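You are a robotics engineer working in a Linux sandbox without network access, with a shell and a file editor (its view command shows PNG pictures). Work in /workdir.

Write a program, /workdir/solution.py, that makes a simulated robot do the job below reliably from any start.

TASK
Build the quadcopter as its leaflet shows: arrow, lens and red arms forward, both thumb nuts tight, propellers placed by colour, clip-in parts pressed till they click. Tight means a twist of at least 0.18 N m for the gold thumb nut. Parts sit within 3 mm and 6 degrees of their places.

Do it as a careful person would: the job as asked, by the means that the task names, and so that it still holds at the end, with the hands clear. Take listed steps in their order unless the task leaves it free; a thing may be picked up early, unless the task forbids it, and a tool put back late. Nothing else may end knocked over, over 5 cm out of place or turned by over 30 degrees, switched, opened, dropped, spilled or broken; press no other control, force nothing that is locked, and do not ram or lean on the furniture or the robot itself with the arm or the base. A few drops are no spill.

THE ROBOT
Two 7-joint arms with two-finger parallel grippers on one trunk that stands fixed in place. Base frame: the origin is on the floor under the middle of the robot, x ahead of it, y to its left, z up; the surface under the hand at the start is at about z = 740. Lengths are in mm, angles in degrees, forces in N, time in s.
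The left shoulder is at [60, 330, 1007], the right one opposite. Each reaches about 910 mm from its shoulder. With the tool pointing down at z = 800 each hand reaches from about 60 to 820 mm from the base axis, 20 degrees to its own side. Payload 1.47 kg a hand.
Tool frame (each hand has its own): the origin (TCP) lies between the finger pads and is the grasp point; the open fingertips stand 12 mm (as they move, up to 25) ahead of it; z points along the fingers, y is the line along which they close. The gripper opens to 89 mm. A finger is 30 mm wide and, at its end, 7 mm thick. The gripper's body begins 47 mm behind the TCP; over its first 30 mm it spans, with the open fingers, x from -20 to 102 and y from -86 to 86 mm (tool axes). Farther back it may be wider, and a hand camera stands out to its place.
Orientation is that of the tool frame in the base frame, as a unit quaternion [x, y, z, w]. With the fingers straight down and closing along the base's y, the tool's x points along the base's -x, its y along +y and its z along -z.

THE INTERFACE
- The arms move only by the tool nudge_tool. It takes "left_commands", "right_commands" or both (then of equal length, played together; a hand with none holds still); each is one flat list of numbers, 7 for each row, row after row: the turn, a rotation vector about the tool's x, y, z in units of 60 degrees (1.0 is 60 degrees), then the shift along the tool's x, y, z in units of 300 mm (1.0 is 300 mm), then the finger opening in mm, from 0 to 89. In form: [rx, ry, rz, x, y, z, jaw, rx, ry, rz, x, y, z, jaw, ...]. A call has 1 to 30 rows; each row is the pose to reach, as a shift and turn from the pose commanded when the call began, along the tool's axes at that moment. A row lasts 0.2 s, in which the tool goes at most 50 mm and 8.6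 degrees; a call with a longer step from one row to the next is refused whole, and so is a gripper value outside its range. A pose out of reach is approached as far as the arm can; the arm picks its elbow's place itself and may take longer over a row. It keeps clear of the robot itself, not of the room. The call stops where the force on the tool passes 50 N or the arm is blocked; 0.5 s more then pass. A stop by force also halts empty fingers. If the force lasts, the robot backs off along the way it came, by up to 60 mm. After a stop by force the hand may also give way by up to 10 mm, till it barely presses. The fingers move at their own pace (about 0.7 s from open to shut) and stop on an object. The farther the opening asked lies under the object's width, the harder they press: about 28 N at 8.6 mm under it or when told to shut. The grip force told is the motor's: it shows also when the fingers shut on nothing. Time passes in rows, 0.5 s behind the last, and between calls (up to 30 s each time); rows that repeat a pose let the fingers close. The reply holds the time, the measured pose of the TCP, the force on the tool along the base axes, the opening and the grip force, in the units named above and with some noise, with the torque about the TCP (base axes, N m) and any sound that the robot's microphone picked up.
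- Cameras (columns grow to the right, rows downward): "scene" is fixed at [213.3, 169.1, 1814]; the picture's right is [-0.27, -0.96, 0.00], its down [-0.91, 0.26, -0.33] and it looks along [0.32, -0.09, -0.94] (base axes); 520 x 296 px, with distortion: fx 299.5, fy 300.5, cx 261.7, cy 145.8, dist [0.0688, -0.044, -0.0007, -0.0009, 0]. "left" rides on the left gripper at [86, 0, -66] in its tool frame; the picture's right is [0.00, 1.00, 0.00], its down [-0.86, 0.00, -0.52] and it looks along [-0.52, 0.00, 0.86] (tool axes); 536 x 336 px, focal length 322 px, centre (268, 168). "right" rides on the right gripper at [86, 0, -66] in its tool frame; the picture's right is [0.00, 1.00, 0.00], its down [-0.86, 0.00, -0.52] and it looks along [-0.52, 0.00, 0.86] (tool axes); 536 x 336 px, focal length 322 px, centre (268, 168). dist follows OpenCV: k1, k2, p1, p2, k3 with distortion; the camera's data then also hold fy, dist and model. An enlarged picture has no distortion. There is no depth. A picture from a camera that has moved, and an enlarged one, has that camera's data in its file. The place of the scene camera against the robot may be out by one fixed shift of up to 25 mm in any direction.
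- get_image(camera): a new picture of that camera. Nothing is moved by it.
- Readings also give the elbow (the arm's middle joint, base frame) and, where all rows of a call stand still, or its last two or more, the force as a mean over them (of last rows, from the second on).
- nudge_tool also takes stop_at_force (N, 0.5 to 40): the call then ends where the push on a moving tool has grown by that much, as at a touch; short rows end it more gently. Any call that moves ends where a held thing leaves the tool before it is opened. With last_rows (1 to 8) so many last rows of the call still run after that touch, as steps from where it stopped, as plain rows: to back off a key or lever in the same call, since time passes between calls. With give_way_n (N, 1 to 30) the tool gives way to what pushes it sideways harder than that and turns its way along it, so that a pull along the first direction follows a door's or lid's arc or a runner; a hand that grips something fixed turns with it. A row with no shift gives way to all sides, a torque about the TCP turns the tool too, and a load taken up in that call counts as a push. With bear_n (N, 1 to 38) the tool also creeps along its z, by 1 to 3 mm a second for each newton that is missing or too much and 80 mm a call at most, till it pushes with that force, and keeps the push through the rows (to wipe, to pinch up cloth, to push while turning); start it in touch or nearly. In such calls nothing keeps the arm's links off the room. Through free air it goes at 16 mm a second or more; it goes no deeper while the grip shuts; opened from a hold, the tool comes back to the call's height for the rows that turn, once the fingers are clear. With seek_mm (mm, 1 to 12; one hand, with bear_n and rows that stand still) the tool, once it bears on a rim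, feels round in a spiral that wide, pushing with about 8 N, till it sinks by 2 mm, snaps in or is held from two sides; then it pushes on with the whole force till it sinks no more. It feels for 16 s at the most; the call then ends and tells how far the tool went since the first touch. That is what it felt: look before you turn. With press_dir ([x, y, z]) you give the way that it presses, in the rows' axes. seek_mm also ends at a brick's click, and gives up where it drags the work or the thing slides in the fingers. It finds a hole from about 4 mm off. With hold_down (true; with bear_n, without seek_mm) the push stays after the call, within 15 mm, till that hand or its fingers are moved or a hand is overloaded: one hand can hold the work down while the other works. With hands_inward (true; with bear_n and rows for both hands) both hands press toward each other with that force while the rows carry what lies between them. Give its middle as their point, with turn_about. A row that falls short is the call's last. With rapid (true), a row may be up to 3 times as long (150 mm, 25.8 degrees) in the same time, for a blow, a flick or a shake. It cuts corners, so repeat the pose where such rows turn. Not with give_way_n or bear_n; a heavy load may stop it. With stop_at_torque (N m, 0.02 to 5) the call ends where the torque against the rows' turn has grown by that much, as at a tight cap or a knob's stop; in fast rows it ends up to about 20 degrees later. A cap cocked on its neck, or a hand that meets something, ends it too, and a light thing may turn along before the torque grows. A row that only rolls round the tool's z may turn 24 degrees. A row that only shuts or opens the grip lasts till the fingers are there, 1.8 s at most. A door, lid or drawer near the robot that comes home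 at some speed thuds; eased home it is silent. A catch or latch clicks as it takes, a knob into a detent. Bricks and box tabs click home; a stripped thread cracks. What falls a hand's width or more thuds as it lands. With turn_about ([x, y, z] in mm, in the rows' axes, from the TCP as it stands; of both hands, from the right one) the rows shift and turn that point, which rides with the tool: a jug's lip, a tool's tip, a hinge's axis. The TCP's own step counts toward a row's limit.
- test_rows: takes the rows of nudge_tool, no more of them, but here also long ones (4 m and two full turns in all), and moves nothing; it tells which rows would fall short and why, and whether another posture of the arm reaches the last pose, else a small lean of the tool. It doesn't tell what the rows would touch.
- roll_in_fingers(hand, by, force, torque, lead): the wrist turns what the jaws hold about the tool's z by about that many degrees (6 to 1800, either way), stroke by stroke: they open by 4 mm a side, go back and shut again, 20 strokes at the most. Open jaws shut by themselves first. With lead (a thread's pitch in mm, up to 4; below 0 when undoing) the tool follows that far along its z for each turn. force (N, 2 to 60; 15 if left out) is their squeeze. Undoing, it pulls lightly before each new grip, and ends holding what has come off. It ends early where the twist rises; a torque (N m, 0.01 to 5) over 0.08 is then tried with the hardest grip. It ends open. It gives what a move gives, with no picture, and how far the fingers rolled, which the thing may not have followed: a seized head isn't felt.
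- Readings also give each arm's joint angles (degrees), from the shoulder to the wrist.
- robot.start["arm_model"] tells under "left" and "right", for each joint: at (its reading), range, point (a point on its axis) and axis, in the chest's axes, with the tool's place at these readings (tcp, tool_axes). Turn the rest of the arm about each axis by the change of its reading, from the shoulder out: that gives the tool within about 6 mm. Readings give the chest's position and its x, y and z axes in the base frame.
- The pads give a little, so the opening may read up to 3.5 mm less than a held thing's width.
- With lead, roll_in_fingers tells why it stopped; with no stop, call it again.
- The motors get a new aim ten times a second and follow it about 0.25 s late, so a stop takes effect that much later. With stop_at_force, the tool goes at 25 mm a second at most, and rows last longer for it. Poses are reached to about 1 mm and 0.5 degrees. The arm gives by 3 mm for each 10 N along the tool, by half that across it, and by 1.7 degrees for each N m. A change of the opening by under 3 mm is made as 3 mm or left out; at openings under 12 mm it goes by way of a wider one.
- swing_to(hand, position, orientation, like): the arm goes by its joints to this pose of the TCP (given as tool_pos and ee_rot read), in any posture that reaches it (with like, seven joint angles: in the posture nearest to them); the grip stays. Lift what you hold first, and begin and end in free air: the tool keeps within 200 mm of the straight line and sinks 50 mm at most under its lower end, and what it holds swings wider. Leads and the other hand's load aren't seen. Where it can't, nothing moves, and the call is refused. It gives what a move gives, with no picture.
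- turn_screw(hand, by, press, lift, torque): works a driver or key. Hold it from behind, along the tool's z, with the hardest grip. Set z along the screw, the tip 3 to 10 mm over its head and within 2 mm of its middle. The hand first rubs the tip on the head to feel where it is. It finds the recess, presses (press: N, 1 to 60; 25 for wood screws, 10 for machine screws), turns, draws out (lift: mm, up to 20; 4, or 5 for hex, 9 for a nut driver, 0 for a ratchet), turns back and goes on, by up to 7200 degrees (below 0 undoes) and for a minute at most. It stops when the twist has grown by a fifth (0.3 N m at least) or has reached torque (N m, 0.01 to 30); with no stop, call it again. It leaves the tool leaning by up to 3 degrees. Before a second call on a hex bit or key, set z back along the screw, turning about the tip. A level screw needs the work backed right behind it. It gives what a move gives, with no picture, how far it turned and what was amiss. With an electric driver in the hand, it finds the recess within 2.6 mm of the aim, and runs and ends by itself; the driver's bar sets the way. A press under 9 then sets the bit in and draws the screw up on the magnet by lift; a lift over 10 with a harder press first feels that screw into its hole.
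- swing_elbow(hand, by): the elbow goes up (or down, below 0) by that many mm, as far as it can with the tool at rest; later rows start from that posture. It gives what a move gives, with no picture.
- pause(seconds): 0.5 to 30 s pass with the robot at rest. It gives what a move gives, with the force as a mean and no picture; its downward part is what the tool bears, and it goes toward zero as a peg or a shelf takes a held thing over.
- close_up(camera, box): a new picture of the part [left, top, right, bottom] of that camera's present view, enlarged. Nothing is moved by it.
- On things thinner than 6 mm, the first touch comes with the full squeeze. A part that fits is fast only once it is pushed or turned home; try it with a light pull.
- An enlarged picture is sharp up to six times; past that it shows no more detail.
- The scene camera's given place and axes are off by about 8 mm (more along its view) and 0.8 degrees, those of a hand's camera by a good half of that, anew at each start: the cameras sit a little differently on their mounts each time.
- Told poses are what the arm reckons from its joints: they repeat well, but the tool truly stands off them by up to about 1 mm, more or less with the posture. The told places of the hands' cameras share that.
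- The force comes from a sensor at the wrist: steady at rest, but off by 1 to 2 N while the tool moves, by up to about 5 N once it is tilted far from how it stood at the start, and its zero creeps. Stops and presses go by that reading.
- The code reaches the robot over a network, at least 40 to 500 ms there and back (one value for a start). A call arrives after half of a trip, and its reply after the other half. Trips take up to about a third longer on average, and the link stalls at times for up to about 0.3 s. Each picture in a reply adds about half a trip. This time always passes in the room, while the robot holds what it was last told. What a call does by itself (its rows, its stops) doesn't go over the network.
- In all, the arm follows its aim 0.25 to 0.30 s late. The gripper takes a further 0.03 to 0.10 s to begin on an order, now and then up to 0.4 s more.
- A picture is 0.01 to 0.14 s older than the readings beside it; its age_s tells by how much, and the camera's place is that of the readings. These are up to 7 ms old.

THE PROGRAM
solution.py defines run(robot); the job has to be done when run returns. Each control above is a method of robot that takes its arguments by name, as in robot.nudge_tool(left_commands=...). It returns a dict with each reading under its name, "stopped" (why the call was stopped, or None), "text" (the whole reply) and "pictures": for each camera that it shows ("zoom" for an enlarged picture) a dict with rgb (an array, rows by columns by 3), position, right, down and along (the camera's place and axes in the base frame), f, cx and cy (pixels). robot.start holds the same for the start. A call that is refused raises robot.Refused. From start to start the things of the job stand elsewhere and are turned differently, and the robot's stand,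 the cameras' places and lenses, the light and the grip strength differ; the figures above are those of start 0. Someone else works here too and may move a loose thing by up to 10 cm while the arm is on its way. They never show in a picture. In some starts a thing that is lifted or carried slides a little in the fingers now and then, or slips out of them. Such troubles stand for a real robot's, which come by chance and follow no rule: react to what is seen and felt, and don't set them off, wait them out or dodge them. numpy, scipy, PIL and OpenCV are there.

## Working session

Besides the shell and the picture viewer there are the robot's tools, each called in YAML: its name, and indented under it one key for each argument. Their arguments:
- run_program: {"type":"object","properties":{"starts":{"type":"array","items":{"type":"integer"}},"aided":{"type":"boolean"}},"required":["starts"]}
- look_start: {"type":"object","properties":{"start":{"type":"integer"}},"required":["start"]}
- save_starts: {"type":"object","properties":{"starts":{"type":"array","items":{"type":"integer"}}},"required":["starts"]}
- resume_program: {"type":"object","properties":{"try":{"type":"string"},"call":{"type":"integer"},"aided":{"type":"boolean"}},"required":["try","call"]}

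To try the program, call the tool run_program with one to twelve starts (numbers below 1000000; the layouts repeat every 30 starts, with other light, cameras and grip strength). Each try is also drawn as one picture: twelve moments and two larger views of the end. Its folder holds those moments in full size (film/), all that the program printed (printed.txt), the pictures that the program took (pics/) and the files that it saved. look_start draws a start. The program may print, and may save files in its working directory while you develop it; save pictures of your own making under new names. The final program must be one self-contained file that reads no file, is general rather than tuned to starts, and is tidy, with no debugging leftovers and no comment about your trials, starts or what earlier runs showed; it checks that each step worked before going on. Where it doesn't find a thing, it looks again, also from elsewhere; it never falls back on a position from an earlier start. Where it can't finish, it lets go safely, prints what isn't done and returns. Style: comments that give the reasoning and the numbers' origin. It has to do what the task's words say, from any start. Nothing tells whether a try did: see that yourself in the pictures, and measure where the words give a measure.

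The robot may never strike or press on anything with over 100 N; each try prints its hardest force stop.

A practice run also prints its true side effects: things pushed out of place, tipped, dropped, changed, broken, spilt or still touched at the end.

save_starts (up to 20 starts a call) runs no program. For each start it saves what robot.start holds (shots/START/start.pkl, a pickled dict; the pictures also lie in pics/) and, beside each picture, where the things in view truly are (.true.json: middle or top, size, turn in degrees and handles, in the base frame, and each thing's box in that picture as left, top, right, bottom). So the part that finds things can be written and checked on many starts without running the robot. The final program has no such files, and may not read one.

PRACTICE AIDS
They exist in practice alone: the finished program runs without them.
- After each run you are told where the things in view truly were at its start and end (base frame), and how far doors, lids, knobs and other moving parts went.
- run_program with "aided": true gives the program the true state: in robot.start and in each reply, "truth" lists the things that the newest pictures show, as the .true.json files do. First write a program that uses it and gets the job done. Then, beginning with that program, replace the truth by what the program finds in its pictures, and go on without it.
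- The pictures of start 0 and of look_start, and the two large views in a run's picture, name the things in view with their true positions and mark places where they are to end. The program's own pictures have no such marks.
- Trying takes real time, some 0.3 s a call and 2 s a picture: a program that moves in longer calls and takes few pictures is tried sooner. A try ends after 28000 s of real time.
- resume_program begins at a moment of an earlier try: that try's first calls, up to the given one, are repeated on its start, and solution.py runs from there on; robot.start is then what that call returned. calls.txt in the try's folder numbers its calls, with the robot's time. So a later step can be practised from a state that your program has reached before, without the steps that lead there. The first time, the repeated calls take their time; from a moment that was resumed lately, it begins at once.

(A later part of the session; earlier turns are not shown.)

```bash
cd /workdir; cat src/c_vision.py
```

```text
# ---------------------------------------------------------------------------
# Vision
# ---------------------------------------------------------------------------
def ramp(value, zero, one):
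    return np.clip((value - zero) / (one - zero), 0, 1)


def band(value, low, high, soft):
    return np.minimum(ramp(value, low - soft, low + soft), ramp(value, high + soft, high - soft))


# How much a pixel looks like each material, from its hue (degrees), its saturation and its
# brightness, all taken after the bench's grey has been scaled to (1, 1, 1).
LOOKS = {
    "teal": lambda h, s, v: band(h, 160, 196, 5) * ramp(s, 0.18, 0.34) * ramp(s * v, 0.05, 0.12),
    "green": lambda h, s, v: band(h, 95, 158, 5) * ramp(s, 0.14, 0.3) * ramp(v, 0.2, 0.35),
    "blue": lambda h, s, v: band(h, 203, 245, 5) * ramp(s, 0.25, 0.42) * ramp(s * v, 0.08, 0.16),
    "red": lambda h, s, v: band(wrap(h), -25, 8, 4) * ramp(s, 0.3, 0.5) * ramp(v, 0.2, 0.35),
    "orange": lambda h, s, v: band(wrap(h), 7, 26, 3) * ramp(s, 0.3, 0.5) * ramp(v, 0.5, 0.8),
    "copper": lambda h, s, v: band(h, 12, 55, 5) * ramp(s, 0.2, 0.35) * ramp(v, 0.25, 0.4),
    "gold": lambda h, s, v: band(h, 30, 62, 4) * ramp(s + np.clip(h - 34, 0, 12) / 30, 0.6, 0.72) * ramp(v, 0.25, 0.4),
    "white": lambda h, s, v: ramp(s, 0.3, 0.18) * ramp(v, 1.1, 1.3),
    "pale": lambda h, s, v: ramp(s, 0.42, 0.3) * ramp(v, 0.3, 0.55),
    "black": lambda h, s, v: ramp(v, 0.62, 0.42) * ramp(s * v, 0.2, 0.12),
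    "dark": lambda h, s, v: ramp(v, 1.15, 0.7) * ramp(s * v, 0.2, 0.12),
    "wood": lambda h, s, v: band(h, 24, 42, 3) * band(s, 0.25, 0.58, 0.04) * ramp(v, 0.3, 0.5),
    "paper": lambda h, s, v: band(h, 15, 60, 5) * band(s, 0.07, 0.26, 0.02) * ramp(v, 0.8, 1.0),
    "hole": lambda h, s, v: ramp(v, 1.2, 0.7),
    # A dark patch under 61 pixels wide on a brighter ground: not a shadow, which is wide or soft.
    "blot": lambda h, s, v: ramp(v / cv2.morphologyEx(v + 0.01, cv2.MORPH_CLOSE, np.ones((61, 61))), 0.85, 0.7) * LOOKS["dark"](h, s, v),
    "bench": lambda h, s, v: ramp(s, 0.2, 0.12) * band(v, 0.45, 1.3, 0.05),
    # White as it may look anywhere, also in the shadow of the hand.
    "lit": lambda h, s, v: ramp(s, 0.35, 0.2) * (0.6 * ramp(v, 0.25, 0.45) + 0.4 * ramp(v, 1.1, 1.3)),
}
# Greys: whether they are brighter or darker than what lies round them.
NEUTRAL = {"white": 1, "black": -1, "dark": -1, "hole": -1, "pale": 0}
DARK = ["black", "dark"]
# What a pixel of that colour counts when a whole part is matched; unlisted colours count 1.
TELLING = {"black": 0.6, "dark": 0.4, "pale": 0, "copper": 0, "hole": 0, "steel": 0, "foot": 0}


class Picture:
    """A picture with the pose of its camera (axes: right, down, along)."""

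    def __init__(self, data, correction, grey):
        self.f, self.centre = data["f"], np.array([data["cx"], data["cy"]])
        axes = np.array([data["right"], data["down"], data["along"]]).T
        self.told = pose(data["position"], Rotation.from_matrix(axes).as_matrix())
        self.camera, self.tool = self.told @ correction, self.told @ inv(LENS)
        self.raw, self.size = data["rgb"], np.array(data["rgb"].shape[1::-1])
        self.hands, self.blockers = [], []  # (shape, pose) of the fingers, and of all else that may hide a part
        self.balance(grey)

    def balance(self, grey):
        self.rgb = self.raw.astype(np.float32) / np.float32(grey)
        self.smooth = cv2.GaussianBlur(self.rgb, (0, 0), 0.8)
        self.hsv = cv2.split(cv2.cvtColor(self.smooth, cv2.COLOR_RGB2HSV))
        self.maps = {}

    def likeness(self, colour):
        if colour not in self.maps:
            like = LOOKS[colour](*self.hsv)
            if colour == "gold":  # a nut's flat faces can glare so that no colour is left in them
                like = np.maximum(like, ramp(self.raw[..., :2].min(2).astype(float), 240, 250))
            self.maps[colour] = like.astype(np.float32)
        return self.maps[colour]

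    def project(self, points):
        """Pixels (counted so that the first pixel's middle is 0) and depths of base-frame points."""
        local = carry(inv(self.camera), points)
        depth = np.maximum(local[..., 2], 1e-3)
        return local[..., :2] / depth[..., None] * self.f + self.centre - 0.5, depth

    def rays(self, pixels):
        flat = (np.asarray(pixels, float) + 0.5 - self.centre) / self.f
        return unit(np.concatenate([flat, np.ones_like(flat[..., :1])], -1)) @ self.camera[:3, :3].T

    def on_level(self, pixels, z):
        rays, eye = self.rays(pixels), self.camera[:3, 3]
        return eye + rays * ((z - eye[2]) / rays[..., 2:])

    def shows(self, pixels, margin=0):
        return np.all((pixels >= margin) & (pixels <= self.size - 1 - margin), axis=-1)


def sample(image, pixels):
    pixels = pixels.astype(np.float32)
    return cv2.remap(image, pixels[..., 0], pixels[..., 1], cv2.INTER_LINEAR, borderMode=cv2.BORDER_REPLICATE)


def in_line(other, shape, into, eye):
    """Whether the balls round two shapes overlap as seen from the eye; into leads to the other's frame."""
    sight, aside = shape.middle - eye, carry(inv(into), other.middle) - eye
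    share = max(0, aside @ sight / (sight @ sight))
    return norm(aside - share * sight) < other.radius + share * shape.radius


def outline(shape, T, picture):
    """The points of a shape where the picture should show a change of colour.

    These are the rims of its solids as seen from the camera. Two rays, just inside and just
    outside each, tell whether it is in view and which colours meet there. White sides lie in
    shade and look like the bench, so of white solids the rims of the lit faces are taken.
    """
    eye, colours = carry(inv(T), picture.camera[:3, 3]), np.array(shape.colours)
    edges = shape.edges
    normals = edges[:, 6:12].reshape(-1, 2, 3)
    counts = ((edges[:, None, :3] - eye) * normals).sum(2) < 0
    white = colours[edges[:, 13].astype(int)] == "white"
    counts[white] &= normals[white] @ T[2, :3] > 0.6
    rim = (counts[:, 0] != counts[:, 1]) & picture.shows(picture.project(carry(T, edges[:, :3]))[0], 3)
    edges, white, face = edges[rim], white[rim], counts[rim].argmax(1)
    near, far = (normals[rim][np.arange(len(edges)), k] for k in (face, 1 - face))
    view = edges[:, :3] - eye
    across = np.cross(unit(view), edges[:, 3:6])
    length = edges[:, 12] * norm(across)
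    outward = far - near * (near * far).sum(1, keepdims=True)
    across = unit(across) * np.sign((across * outward).sum(1))[:, None]
    rays = unit(np.vstack([view - 0.2 * across, view + 0.2 * across]))
    reach, solid = shape.cast(eye, rays)
    colour = np.where(np.isfinite(reach), colours[solid], "")
    own = colours[edges[:, 13].astype(int)]
    count, distance = len(edges), norm(view)
    drops = white & (np.abs(((eye + rays[count:] * np.minimum(reach[count:], 1e4)[:, None] - edges[:, :3]) * near).sum(1)) > 0.05)
    keep = (colour[:count] == own) & (reach[:count] > distance - 8) & ((colour[count:] != own) | drops)
    keep &= np.isin(own, list(LOOKS)) & (length > 0.1) & (reach[count:] > distance - 1.5)
    index, backdrop, faint = np.flatnonzero(keep), reach[count:].copy(), np.zeros(count, bool)
    for other, place in picture.hands + picture.blockers:
        into = inv(place) @ T
        if not len(index) or not in_line(other, shape, into, eye):
            continue
        # A wider berth here: the other thing's place is known less well than the shape itself.
        beside = unit(np.vstack([view[index] + s * 0.8 * across[index] for s in (-1, 1)]))
        depth, solid = (v.reshape(2, -1) for v in other.cast(carry(into, eye), beside @ into[:3, :3].T))
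        nearer = depth[1] < backdrop[index]
        backdrop[index[nearer]] = depth[1, nearer]
        faint[index[nearer]] = np.isin(np.array(other.colours)[solid[1, nearer]], DARK) & np.isin(own[index[nearer]], DARK)
        index = index[depth.min(0) > distance[index] - 1]
    # Black before black shows no edge, and a search for it would only find some other one.
    index = index[~faint[index]]
    return edges[index, :3], across[index], length[index], own[index], colour[count:][index]


def find_edges(shape, T, picture, reach):
    """Seeks each point of the outline within reach (mm) across its edge.

    A find is a plane through the camera in which the point has to lie. Returned are the points
    (shape's frame), the planes' normals (base frame), each point's length of edge and how
    clearly it was found (0 to 1).
    """
    points, across, length, inside, outside = outline(shape, T, picture)
    if not len(points):
        return points, across, length, length
    pixels, depth = picture.project(carry(T, points))
    normal = unit(picture.project(carry(T, points + 0.1 * across))[0] - pixels)
    tangent = normal[:, ::-1] * (1, -1)
    scale = picture.f / np.median(depth)
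    half = int(np.clip(reach * scale, 3, 60))
    side = int(np.clip(0.6 * scale, 2, 4))
    steps = np.arange(-half - side, half + side + 1)
    line = pixels[:, None] + steps[None, :, None] * normal[:, None]
    offsets = [t * tangent[:, None] * np.clip(0.4 * scale, 0.7, 2.5) for t in (-1, 0, 1)]
    # The square root evens out the contrast of dark and bright edges.
    profile = np.sqrt(sum(sample(picture.smooth, line + offset) for offset in offsets) / 3 + 0.02)
    slope = norm(profile[:, side + 1:1 - side] - profile[:, side - 1:-side - 1])
    fits = np.zeros_like(slope)
    for colour, beyond in set(zip(inside, outside)):
        rows = (inside == colour) & (outside == beyond)
        like = sample(picture.likeness("lit" if colour == "white" else colour), line[rows])
        within, without = like[:, :-2 * side], like[:, 2 * side:]
        if colour in NEUTRAL:
            # Greys can't be told from the bench by their hue; the step's sign has to serve.
            step = (profile[rows, :-2 * side] - profile[rows, 2 * side:]).mean(2) * NEUTRAL[colour]
            fits[rows] = within * (ramp(step, 0.0, 0.06) if NEUTRAL[colour] else 1)
            if colour == "white":
                fits[rows] = np.maximum(fits[rows], within * ramp(without, 0.3, 0.1))
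        else:
            fits[rows] = within * (1 - 0.85 * without)
        if beyond in LOOKS and beyond != "white":
            fits[rows] *= 0.3 + 0.7 * sample(picture.likeness(beyond), line[rows])[:, 2 * side:]
    peak = np.zeros_like(slope, bool)
    peak[:, 1:-1] = (slope[:, 1:-1] >= slope[:, :-2]) & (slope[:, 1:-1] > slope[:, 2:])
    clear = peak * fits * slope / (slope + 0.03) * ramp(slope, 0.01, 0.025) * picture.shows(line[:, side:-side], 1)
    best = np.clip((clear * (1 - 0.5 * (steps[side:-side] / half) ** 2)).argmax(1), 1, 2 * half - 1)
    rows = np.arange(len(points))
    a, b, c = (slope[rows, best + k] for k in (-1, 0, 1))
    found = pixels + normal * (best - half + np.clip(0.5 * (a - c) / np.minimum(a - 2 * b + c, -1e-6), -1, 1))[:, None]
    planes = unit(np.cross(picture.rays(found - tangent), picture.rays(found + tangent)))
    planes *= np.sign((planes * (across @ T[:3, :3].T)).sum(1))[:, None]
    return points, planes, length, clear[rows, best]


class Fit:
    """A fitted pose: T, its information matrix (shape's frame), and the length and share of
    the outline that lies on edges of the pictures."""

    def __init__(self, T, information, matched, expected):
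        self.T, self.information = T, information
        self.matched, self.expected, self.share = matched, expected, matched / max(expected, 1e-6)
        self.merit = self.share * np.sqrt(matched)


def stiffness(degrees, mm, point=(0, 0, 0), axes=np.eye(3)):
    """Information matrix of a pose whose turn, and the place of one point, are known to within these spreads.

    They are one number or three each, for the rows of axes.
    """
    a, b, c = point
    lever = np.block([[axes, np.zeros((3, 3))], [axes @ [[0, c, -b], [-c, 0, a], [b, -a, 0]], axes]])
    return lever.T @ np.diag(np.r_[np.radians(degrees) * np.ones(3), mm * np.ones(3)] ** -2.0) @ lever


def fit_pose(shape, T, pictures, prior, reaches=(4, 2, 1)):
    """Moves the shape from T until its outline lies on the pictures' edges.

    prior is the information matrix of the first T, in the shape's frame.
    """
    # Blur makes a part look a little fatter or thinner, which would pass for nearness. So how far
    # all edges lie out, counted in their spreads, is a seventh unknown.
    first, swell, known = T, 0.0, np.diag([0.0] * 6 + [0.5])
    known[:6, :6] = prior
    for reach in reaches:
        finds = [(picture, find_edges(shape, T, picture, reach)) for picture in pictures]
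        points, planes, length, clear = (np.concatenate([find[k] for _, find in finds]) for k in range(4))
        eyes = np.vstack([np.tile(picture.camera[:3, 3], (len(find[0]), 1)) for picture, find in finds])
        pixel = np.concatenate([norm(carry(T, find[0]) - picture.camera[:3, 3]) / picture.f for picture, find in finds])
        # An edge is good to a third of a pixel, and the models to about 0.15 mm; the errors
        # along 10 mm of one edge are taken to be one and the same.
        spread = np.hypot(0.15, 0.35 * pixel)
        for soften in (0.5, 0.3, 0.15, 0.08):
            miss = ((carry(T, points) - eyes) * planes).sum(1) + swell * spread
            local = planes @ T[:3, :3]
            J = np.c_[np.cross(points, local), local, spread]
            weight = clear * length / 10 / spread ** 2 / (1 + (miss / (1.5 * spread + soften * reach)) ** 2) ** 2
            information = (J.T * weight) @ J
            step = np.linalg.solve(information + known, -(J.T * weight) @ miss - known @ np.r_[twist(inv(first) @ T), swell])
            T, swell = T @ untwist(step[:6]), np.clip(swell + step[6], -1.5, 1.5)
    miss = ((carry(T, points) - eyes) * planes).sum(1) + swell * spread
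    matched = (length * ramp(clear, 0.05, 0.3) * ramp(np.abs(miss), 3.5 * spread, 2 * spread)).sum()
    information = information[:6, :6] - np.outer(information[6, :6], information[6, :6]) / (information + known)[6, 6]
    return Fit(T, information, matched, length.sum())


def paint(shape, T, picture, scale, values, canvas, origin=(0, 0)):
    """Draws a shape's solids, lowest first, each with the value of its colour."""
    eye = picture.camera[:3, 3]
    corners = [carry(T, points) for _, points in shape.solids]
    ends = np.cumsum([len(points) for points in corners])
    pixels = np.split((picture.project(np.vstack(corners))[0] + 0.5) * scale - 0.5 - origin, ends[:-1])
    toward = unit(unit(eye - T[:3, 3]) + 2 * Z)
    for i in np.argsort([points.mean(0) @ toward for points in corners]):
        if shape.colours[i] in values:
            hull = cv2.convexHull(np.clip(pixels[i] * 16, -1e6, 1e6).astype(np.int32))
            cv2.fillConvexPoly(canvas, hull, values[shape.colours[i]], shift=4)
    return canvas


def cover(picture, items, margin, colours=None):
    """Mask of the pixels that these (shape, pose) pairs, or their solids of these colours, hide; widened by margin."""
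    mask = np.zeros(picture.size[::-1], np.uint8)
    for shape, T in items:
        if carry(inv(picture.camera) @ T, shape.middle)[2] > 20:
            paint(shape, T, picture, 1.0, dict.fromkeys(colours or shape.colours, 1), mask)
    return cv2.dilate(mask, np.ones((2 * margin + 1,) * 2, np.uint8))


def lying(kind, up, yaw, x, y, floor):
    """The pose of a part that rests on the floor with its middle over (x, y)."""
    T = turn(Z, yaw) @ swing(up, Z)
    T[:3, 3] = np.array([x, y, 0]) - carry(T, kind.shape.middle)
    T[2, 3] += floor - carry(T, kind.shape.points)[:, 2].min()
    return T


def match_coarse(kind, picture, spot, radius, floor, hidden, rests):
    """Tries a kind in all its rests and headings within radius of a spot.

    Each try is drawn and slid over the picture's colours at 1.5 mm to the pixel. Returned are
    (score, pose, rest's number), best first; a score is the area in mm2 that fits less the area
    that doesn't.
    """
    centre, depth = picture.project(np.array([spot[0], spot[1], floor + 15]))
    scale = min(1.0, depth / picture.f / 1.5)
    mm = depth / picture.f / scale
    slack, half = int(radius / mm) + 1, int(kind.shape.radius * 1.2 / mm) + 4
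    origin = np.round((centre + 0.5) * scale - 0.5) - half
    colours = [colour for colour in dict.fromkeys(kind.shape.colours) if TELLING.get(colour, 1)]
    values = {colour: colours.index(colour) + 1 if colour in colours else 255 for colour in kind.shape.colours}
    window = np.float32([[scale, 0, (scale - 1) / 2 - origin[0] + slack], [0, scale, (scale - 1) / 2 - origin[1] + slack]])
    votes = []
    for colour in colours:
        vote = (2 * picture.likeness(colour) - 0.8) * (1 - hidden[colour]) * np.float32(TELLING.get(colour, 1))
        vote = cv2.blur(vote, (round(1 / scale),) * 2)
        votes.append(cv2.warpAffine(vote, window, (2 * (half + slack) + 1,) * 2))
    tries = []
    for number, up in enumerate(rests):
        upright = abs(up[2]) > 0.99
        span = 360 if not upright else 360 / kind.folds if kind.folds else 1
        for yaw in np.arange(0, span, np.clip(400 / kind.shape.radius, 5, 15)):
            T = lying(kind, up, yaw, spot[0], spot[1], floor)
            labels = paint(kind.shape, T, picture, scale, values, np.zeros((2 * half + 1,) * 2, np.uint8), origin)
            x, y, w, h = cv2.boundingRect(labels)
            if not w:
                continue
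            score = sum(cv2.matchTemplate(vote[y:y + h + 2 * slack, x:x + w + 2 * slack],
                                          (labels[y:y + h, x:x + w] == i + 1).astype(np.float32), cv2.TM_CCORR)
                        for i, vote in enumerate(votes))
            _, best, _, place = cv2.minMaxLoc(score)
            middle = carry(T, kind.shape.middle)
            moved = picture.on_level(picture.project(middle)[0] + (np.array(place) - slack) / scale, middle[2])
            tries.append((best * mm ** 2, pose(moved - middle) @ T, number))
    return sorted(tries, key=lambda entry: -entry[0])


def loose_prior(T, degrees, mm, height):
    """Information of a pose whose height is known better than its place on the bench."""
    up = T[2, :3]
    prior = stiffness(degrees, mm)
    prior[3:, 3:] += np.outer(up, up) / height ** 2
    return prior


def recognise(kind, pictures, spot, radius, floor, rests, hidden=None):
    """The best fit of a kind near a spot, or None.

    The first picture is the one searched. hidden gives for each colour the pixels that don't count.
    """
    hidden = hidden or dict.fromkeys(kind.shape.colours, cover(pictures[0], pictures[0].hands, 10))
    tries = match_coarse(kind, pictures[0], spot, radius, floor, hidden, rests)
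    best, taken = None, []
    for score, T, rest in tries:
        if score < 0.55 * tries[0][0] or score < 20 or len(taken) >= 7:
            break
        alike = [other for other, number in taken if number == rest]
        if len(alike) >= 2 or any(gap(T, other)[1] < 40 for other in alike):
            continue
        taken.append((T, rest))
        fit = fit_pose(kind.shape, T, pictures[:1], loose_prior(T, 6, 8, 3), (6, 4, 2))
        if fit.share > 0.25:
            fit = fit_pose(kind.shape, fit.T, pictures, loose_prior(T, 8, 8, 6), (7, 4, 2, 1))
        # An unusual rest has to fit clearly better than the usual one.
        fit.merit *= 0.95 if rest else 1
        if best is None or fit.merit > best.merit:
            best = fit
    return best


def patches(mask):
    """The pixels of each connected patch of a mask, as rows of (column, row)."""
    count, labels, stats, _ = cv2.connectedComponentsWithStats(mask)
    return [np.argwhere(labels == i)[:, ::-1] for i in range(1, count) if stats[i, cv2.CC_STAT_AREA] > 15]


def spots_of(kind, picture, hidden, floor):
    """Places on the bench where the picture shows a patch of a kind's key colours."""
    mm = (picture.camera[2, 3] - floor) / picture.f
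    spots = []
    for key in kind.keys:
        mask = ((picture.likeness("blot" if key == "black" else key) > 0.5) & (hidden[key] == 0)).astype(np.uint8)
        for pixels in patches(cv2.morphologyEx(mask, cv2.MORPH_CLOSE, np.ones((int(4 / mm) + 1,) * 2, np.uint8))):
            # At least a hundredth of the square round a board, at most what three of the parts could cover.
            if max(40, 0.04 * kind.shape.radius ** 2 * (kind in BOARDS)) < len(pixels) * mm ** 2 < 3 * kind.shape.radius ** 2:
                spots.append(picture.on_level(pixels.mean(0), floor + 15))
    return spots


def printed(centre, pictures):
    """Whether there is print on the 22 by 44 mm round a pose's origin; the battery's covers a sixth of that."""
    x, y = np.meshgrid(np.arange(-11, 11, 0.5), np.arange(-22, 22, 0.5))
    faces = [sample(picture.hsv[2], picture.project(carry(centre, np.dstack([x, y, 0 * x])))[0]) for picture in pictures]
    return any((face < 0.85 * cv2.blur(face, (15, 15))).mean() > 0.05 for face in faces)


def bench_grey(pictures):
    """The colour of the bare bench, which fills most of any picture from above."""
    rgb = np.vstack([picture.raw[::4, ::4].reshape(-1, 3) for picture in pictures]).astype(float)
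    return np.median(rgb[(np.ptp(rgb, axis=1) < 0.25 * rgb.max(1)) & (rgb.max(1) > 70)], axis=0)
```

```bash
cd /workdir; cat src/b_parts.py
```

```text
# ---------------------------------------------------------------------------
# The kit. All measures were taken from enlarged pictures of its parts. Each part's z points up
# and its y forward when it is in place, and its origin lies in its underside.
# ---------------------------------------------------------------------------
def disc(diameter, z, x=0.0, y=0.0):
    """A hole's mouth, as a flat mark."""
    return "hole", prism(circle(diameter, x, y, 12), z, z + 0.02)


def level(outline, z):
    return [(x, y, z) for x, y in outline]


def hub_solids():
    plate = [prism(outline, 8.6, 12) for outline in (
        rectangle(79.8, 60), rectangle(59.7, 131.7, corner=4), rectangle(37.7, 204.6, 0, 2.5, 4))]
    plate += [carry(turn(Z, a), prism(rectangle(29.7, 137.6, corner=4), 8.6, 12)) for a in (45, -45)]
    pins = [carry(turn(Z, a), prism(circle(5, r, 0, 8), 12, 29)) for a in (45, 135, 225, 315) for r in (37.5, 58.5)]
    studs = [prism(circle(6, 0, y, 8), 12, 48.5) for y in (-56, 56)]
    return ([("black", solid) for solid in plate] + [("steel", solid) for solid in pins + studs]
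            + walls(36.55, 36.55, 1.85, 12, 17.3) + walls(32.7, 28.5, 2.95, 12, 21.5, 90)
            + [("teal", prism(circle(17.7, 0, -87), 12, 33.2)), disc(8.3, 33.2, 0, -87),
               ("white", prism([(-8.3, 25.8), (8.3, 25.8), (0, 44.5)], 12, 12.8)),
               ("foot", prism(rectangle(14, 186), 0, 8.6))])


def arm_solids(colour):
    """x runs outward; the holes at -62.5 and -41.5 go on the pins, the motor stands at 50."""
    beam = prism([(-34.6, -9), (-34.6, 9)], 15, 34) + prism([(38, -9), (38, 9)], 22.6, 34)
    dots = [("copper", carry(shift(50) @ turn(Z, a), prism(circle(3.9, 8.85, 0, 10), 52.4, 52.42))) for a in range(0, 360, 60)]
    return [(colour, prism(rectangle(35.2, 21.9, -52.2, 0, 2), 12.1, 34)), (colour, beam),
            (colour, prism(circle(31.6, 50), 23.5, 34)), ("foot", prism(rectangle(8, 10, 51), 0, 23.5)),
            ("steel", prism(circle(26, 50), 34, 37.6)), ("black", prism(circle(27.4, 50), 37.6, 48.9)),
            ("pale", prism(circle(27.4, 50), 48.9, 49.7) + level(circle(22.7, 50), 52.4)),
            ("steel", prism(circle(5, 50, 0, 8), 52.4, 62)), disc(5.7, 34, -62.5), disc(5.7, 34, -41.5)] + dots


BLADE_LEVEL = 5.25  # 2 mm under the middle of a propeller's hub, which alone tells its top from its underside


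def propeller_solids(colour, hand):
    """The blades lie along x; hand is the sense of their pitch."""
    stations = [(7, 6.6, 4), (13, 9.2, 4.6), (20, 16.1, 6.3), (28, 18.5, 5.5), (40, 16.4, 3.6), (58, 11.1, 1.6),
                (76, 5.9, 0.7)]  # radius, chord, rise across the chord
    cuts = [[(r, u * chord / 2, BLADE_LEVEL + hand * u * rise / 2 + v / 2) for u in (-1, 1) for v in (-1, 1)]
            for r, chord, rise in stations]
    blades = [(colour, carry(turn(Z, a), cuts[i] + cuts[i + 1])) for a in (0, 180) for i in range(len(cuts) - 1)]
    return [(colour, bevelled(circle(15.6), 0, 14.5, 0.3)), disc(5.2, 14.5), disc(5.2, -0.02)] + blades


def plate_solids():
    corners = [(45.9, 43.5), (44.2, 47), (17.3, 66.8), (14.3, 67.8)]
    outline = [(a * x, b * y) for a in (-1, 1) for b in (-1, 1) for x, y in corners]
    return [("black", prism(outline, 0, 3))] + walls(41.05, 74.9, 3.1, 3, 14)


def controller_solids():
    return [("dark", bevelled(rectangle(32, 32, corner=3), 0, 16, 1)), ("green", prism(rectangle(32, 32, corner=3), -0.02, 0)),
            ("white", prism([(-9.2, 0.9), (9.2, 0.9), (0, 13.1)], 16, 16.02)),
            ("white", prism(rectangle(6.2, 9, 0, -3.6), 16, 16.02))]


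def battery_solids():
    def piece(width, height, y0, y1):
        return carry(shift(z=13) @ turn(X, -90), prism(rectangle(width, height, corner=2), y0, y1))
    return [("gold", piece(34.3, 26.4, -27, 27)), ("black", piece(33.7, 26, 27, 33.8)),
            ("black", piece(33.7, 26, -33.8, -27))]


def camera_solids():
    lens = carry(shift(z=20.5) @ turn(X, -90), prism(circle(13.8), 10, 20.8))
    return [("blue", bevelled(rectangle(25.7, 21.7, corner=2), 0, 30.2, 1)), ("black", lens)]


def nut_solids():
    return [("gold", prism(circle(25.7), 12, 21.7)), ("gold", prism(circle(15.9), 0.2, 12)),
            disc(6.6, 21.7), disc(6.6, 0.18)]


def mast_solids():
    return [("black", prism(circle(7.5, sides=12), 1, 71) + level(circle(5.5, sides=12), 0)),
            ("black", level(circle(7.5, sides=12), 66.6) + level(circle(15.2, sides=12), 71.1)),
            ("black", prism(circle(43.6), 71.1, 81.4) + level(circle(37.7), 84.4))]


def arm_board_solids():
    """With the block for the arms' roots and two rails for the top plate."""
    return [("wood", prism(rectangle(330, 170, corner=4), 0, 8)), ("wood", prism(rectangle(216, 42, -49, -51), 8, 20)),
            ("wood", prism(rectangle(86, 10, 111, 35), 8, 18)), ("wood", prism(rectangle(86, 10, 111, -35), 8, 18))]


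def propeller_board_solids():
    """With four pegs on spacers and a holder for the mast."""
    solids = [("wood", prism(rectangle(330, 180, corner=4), 0, 8)), ("wood", prism(circle(24, 130, -60, 12), 8, 28))]
    for x in (-140, -90, -40, 10):
        solids += [("wood", prism(circle(14, x, 0, 8), 8, 14)), ("steel", prism(circle(4, x, 0, 6), 14, 25))]
    return solids


class Pinch:
    """A place where the fingers can take a part.

    middle and half give the box of the part that lies between the pads, across the line along
    which they close. cost ranks the pinches of a part; only a firm one can press the part home.
    """

    def __init__(self, middle, across, width, half, cost=0.0, firm=True):
        self.middle, self.across, self.width = np.array(middle, float), unit(across), width
        self.half, self.cost, self.firm = np.array(half, float), cost, firm


class Kind:
    """A kind of part.

    keys: the colours by which it is first noticed. rests: the part's directions that can point up
    when it lies still, the usual one first. folds: how many turns about z look the same (0 for a
    round part).
    """

    def __init__(self, name, solids, keys, count, rests, folds, pinches=()):
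        self.name, self.shape, self.keys, self.count = name, Shape(solids), keys.split(), count
        self.rests, self.folds, self.pinches = unit(rests), folds, pinches
        # On top of other things it may also lie on an edge or upside down, though hardly on end.
        ups = unit([v for v in itertools.product((0, 1, -1), repeat=3) if 0 < np.abs(v).sum() < 3 and (folds or v[0] >= v[1] == 0)])
        self.tumbles = [*self.rests] + [up for up in ups if np.ptp(self.shape.points @ up) < 80 and (self.rests @ up).max() < 0.9]


def all_round(z, width, half, cost=0.0, firm=True):
    return [Pinch((0, 0, z), carry(turn(Z, a), Y), width, (0, 0, half), cost, firm) for a in range(0, 180, 15)]


HUB_PINCHES = [Pinch((0, 0, 10.3), X, 80, (0, 15, 1.7)), Pinch((0, -84, 10.3), X, 37.7, (0, 15, 1.7), 2),
               Pinch((0, 86, 10.3), X, 37.7, (0, 15, 1.7), 2)]
PLATE_PINCHES = ([Pinch((0, y, 9), X, 41, (0, 15, 5), abs(y) / 25) for y in (0, -14, 14, -28, 28)]
                 + [Pinch((x, 0, 9), Y, 75, (8, 0, 5), 0.5 + abs(x) / 25) for x in (0, -13, 13)]
                 + [Pinch((0, y, 1.5), Z, 3, (12, 8, 0), 2, False) for y in (-58, 58)])
# The motor is an arm's heavy end: held by its root, the arm droops.
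ARM_PINCHES = ([Pinch((x, 0, 27), Y, 18, (15, 0, 6), cost) for x, cost in ((-16, 0), (0, 0.3), (16, 0.6))]
               + [Pinch((-52, 0, 25), Y, 22, (15, 0, 9), 2.5), Pinch((50, 0, 28.7), Y, 31.6, (0, 0, 5), 1.5, False)]
               + [Pinch((x, 0, 34 - width / 2), Z, width, (15, 9, 0), cost, False)
                  for x, width, cost in ((18, 15, 1), (-16, 18.6, 2), (-52, 22, 4))])
# A blade is taken by its faces only: held edge to edge it would flip over between the pads.
PROPELLER_PINCHES = ([Pinch((0, 0, 7.3), Y, 15.6, (0, 0, 7)), Pinch((0, 0, 7.3), Z, 14.5, (6, 6, 0), 1, False)]
                     + [Pinch((x, 0, BLADE_LEVEL), Z, 5, (12, 6, 0), 2, False) for x in (-45, 45)]
                     + all_round(14, 15.6, 0.5, 2, False)[2::2])
BATTERY_PINCHES = ([Pinch((0, y, 17), X, 34.3, (0, 12, 7), abs(y) / 20) for y in (0, -12, 12, -24, 24)]
                   + [Pinch((0, 0, 17), Y, 67.6, (12, 0, 7), 0.6), Pinch((0, 0, 13), Z, 26.4, (14, 20, 0), 1, False)])
NUT_PINCHES = all_round(16.9, 25.7, 4.8) + all_round(5.5, 15.9, 5.3, 0.5, False) + [Pinch((0, 0, 11), Z, 21.5, (6, 6, 0), 2, False)]
CAMERA_PINCHES = [Pinch((0, 0, 21), X, 25.7, (0, 9, 8)), Pinch((0, 5, 20.5), Y, 31.7, (6, 0, 6), 1.5),
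                  Pinch((0, 0, 15.1), Z, 30.2, (10, 9, 0), 1, False)]
MAST_PINCHES = all_round(76.3, 43.6, 5) + all_round(40, 7.5, 15, 1, False)
CONTROLLER_PINCHES = [Pinch((0, 0, 11), X, 32, (0, 13, 4)), Pinch((0, 0, 11), Y, 32, (13, 0, 4)),
                      Pinch((0, 0, 5), X, 32, (0, 13, 4), 0.5, False), Pinch((0, 0, 5), Y, 32, (13, 0, 4), 0.5, False),
                      Pinch((0, 0, 8), Z, 16, (13, 13, 0), 1, False)]

ARM_BOARD = Kind("arm board", arm_board_solids(), "wood", 1, [Z], 2)
PROPELLER_BOARD = Kind("propeller board", propeller_board_solids(), "wood", 1, [Z], 2)
HUB = Kind("hub plate", hub_solids(), "teal", 1, [Z], 1, HUB_PINCHES)
PLATE = Kind("top plate", plate_solids(), "teal", 1, [Z], 2, PLATE_PINCHES)
RED_ARM = Kind("red arm", arm_solids("red"), "red", 2, [Z, Y, -Y], 1, ARM_PINCHES)
WHITE_ARM = Kind("white arm", arm_solids("white"), "white", 2, [Z, Y, -Y], 1, ARM_PINCHES)
ORANGE = Kind("orange propeller", propeller_solids("orange", -1), "orange", 2, [Z, Y, -Z], 2, PROPELLER_PINCHES)
GREEN = Kind("green propeller", propeller_solids("green", 1), "green", 2, [Z, Y, -Z], 2, PROPELLER_PINCHES)
BATTERY = Kind("battery", battery_solids(), "gold", 1, [Z, X, -X, Y, -Y, -Z], 2, BATTERY_PINCHES)
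NUT = Kind("thumb nut", nut_solids(), "gold", 2, [Z, -Z, X], 0, NUT_PINCHES)
CAMERA = Kind("nose camera", camera_solids(), "blue", 1, [Z, X, -X, Y, -Y, -Z], 1, CAMERA_PINCHES)
MAST = Kind("GPS mast", mast_solids(), "black", 1, [X, (1, 0, 0.25), -Z], 0, MAST_PINCHES)
CONTROLLER = Kind("flight controller", controller_solids(), "white green black", 1, [Z, X, -X, Y, -Y, -Z], 1, CONTROLLER_PINCHES)
PROPELLERS, ARMS = [ORANGE, GREEN], [RED_ARM, WHITE_ARM]
# Large things come first, so that their pixels are not taken for small ones.
PARTS = [HUB, PLATE, RED_ARM, WHITE_ARM, ORANGE, GREEN, BATTERY, NUT, CAMERA, MAST, CONTROLLER]
BOARDS = [ARM_BOARD, PROPELLER_BOARD]


# ---------------------------------------------------------------------------
# The hand, in the tool frame
# ---------------------------------------------------------------------------
LENS = pose((86.4, 0, -66.1), Rotation.from_matrix([[0, -0.8559, -0.5171], [1, 0, 0], [0, -0.5171, 0.8559]]).as_matrix())


def tip_reach(opening):
    """How far the fingertips stand ahead of the TCP; felt by touching the bench."""
    return float(np.interp(opening, [0, 20, 35, 50, 70, 89], [24.6, 25, 24.3, 22.5, 18.2, 12]))


def finger_solids(opening):
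    """Pad, its backing and the links of both fingers."""
    tip, half = tip_reach(opening), opening / 2
    elbow = np.interp(opening, [0, 20, 89], [56, 62, 88]), np.interp(opening, [0, 20, 89], [-38, -42, -68])
    solids = []
    for s in (-1, 1):
        solids += [prism(rectangle(30, 7, 0, s * (half + 3.5)), tip - 40, tip),
                   prism(rectangle(18, 6.5, 0, s * (half + 10.2)), tip - 40, tip - 8),
                   prism(rectangle(30, 17, 0, s * (half + 8.5)), tip - 54, tip - 39),
                   [(x, s * y, z) for x in (-11, 11) for y, z in (
                       (half + 17, tip - 42), (half + 5, tip - 50), elbow, (50, -88))]]
    return [("black", solid) for solid in solids]


def hand_solids(opening):
    """The fingers, the gripper's body with its plug, the camera on its stalk, and the wrist."""
    body = level(rectangle(44, 106), -46) + level(rectangle(76, 100), -155)
    stalk = prism(rectangle(36, 30, 88), -92, -50) + level(rectangle(10, 12, 35), -140)
    return finger_solids(opening) + [("body", solid) for solid in (
        body, stalk, prism(rectangle(30, 32, -42), -118, -82), prism(circle(100, sides=8), -290, -155))]


@functools.lru_cache(maxsize=None)
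def fingers(opening):
    return Shape(finger_solids(opening))


@functools.lru_cache(maxsize=None)
def whole_hand(opening):
    return Shape(hand_solids(opening))
```

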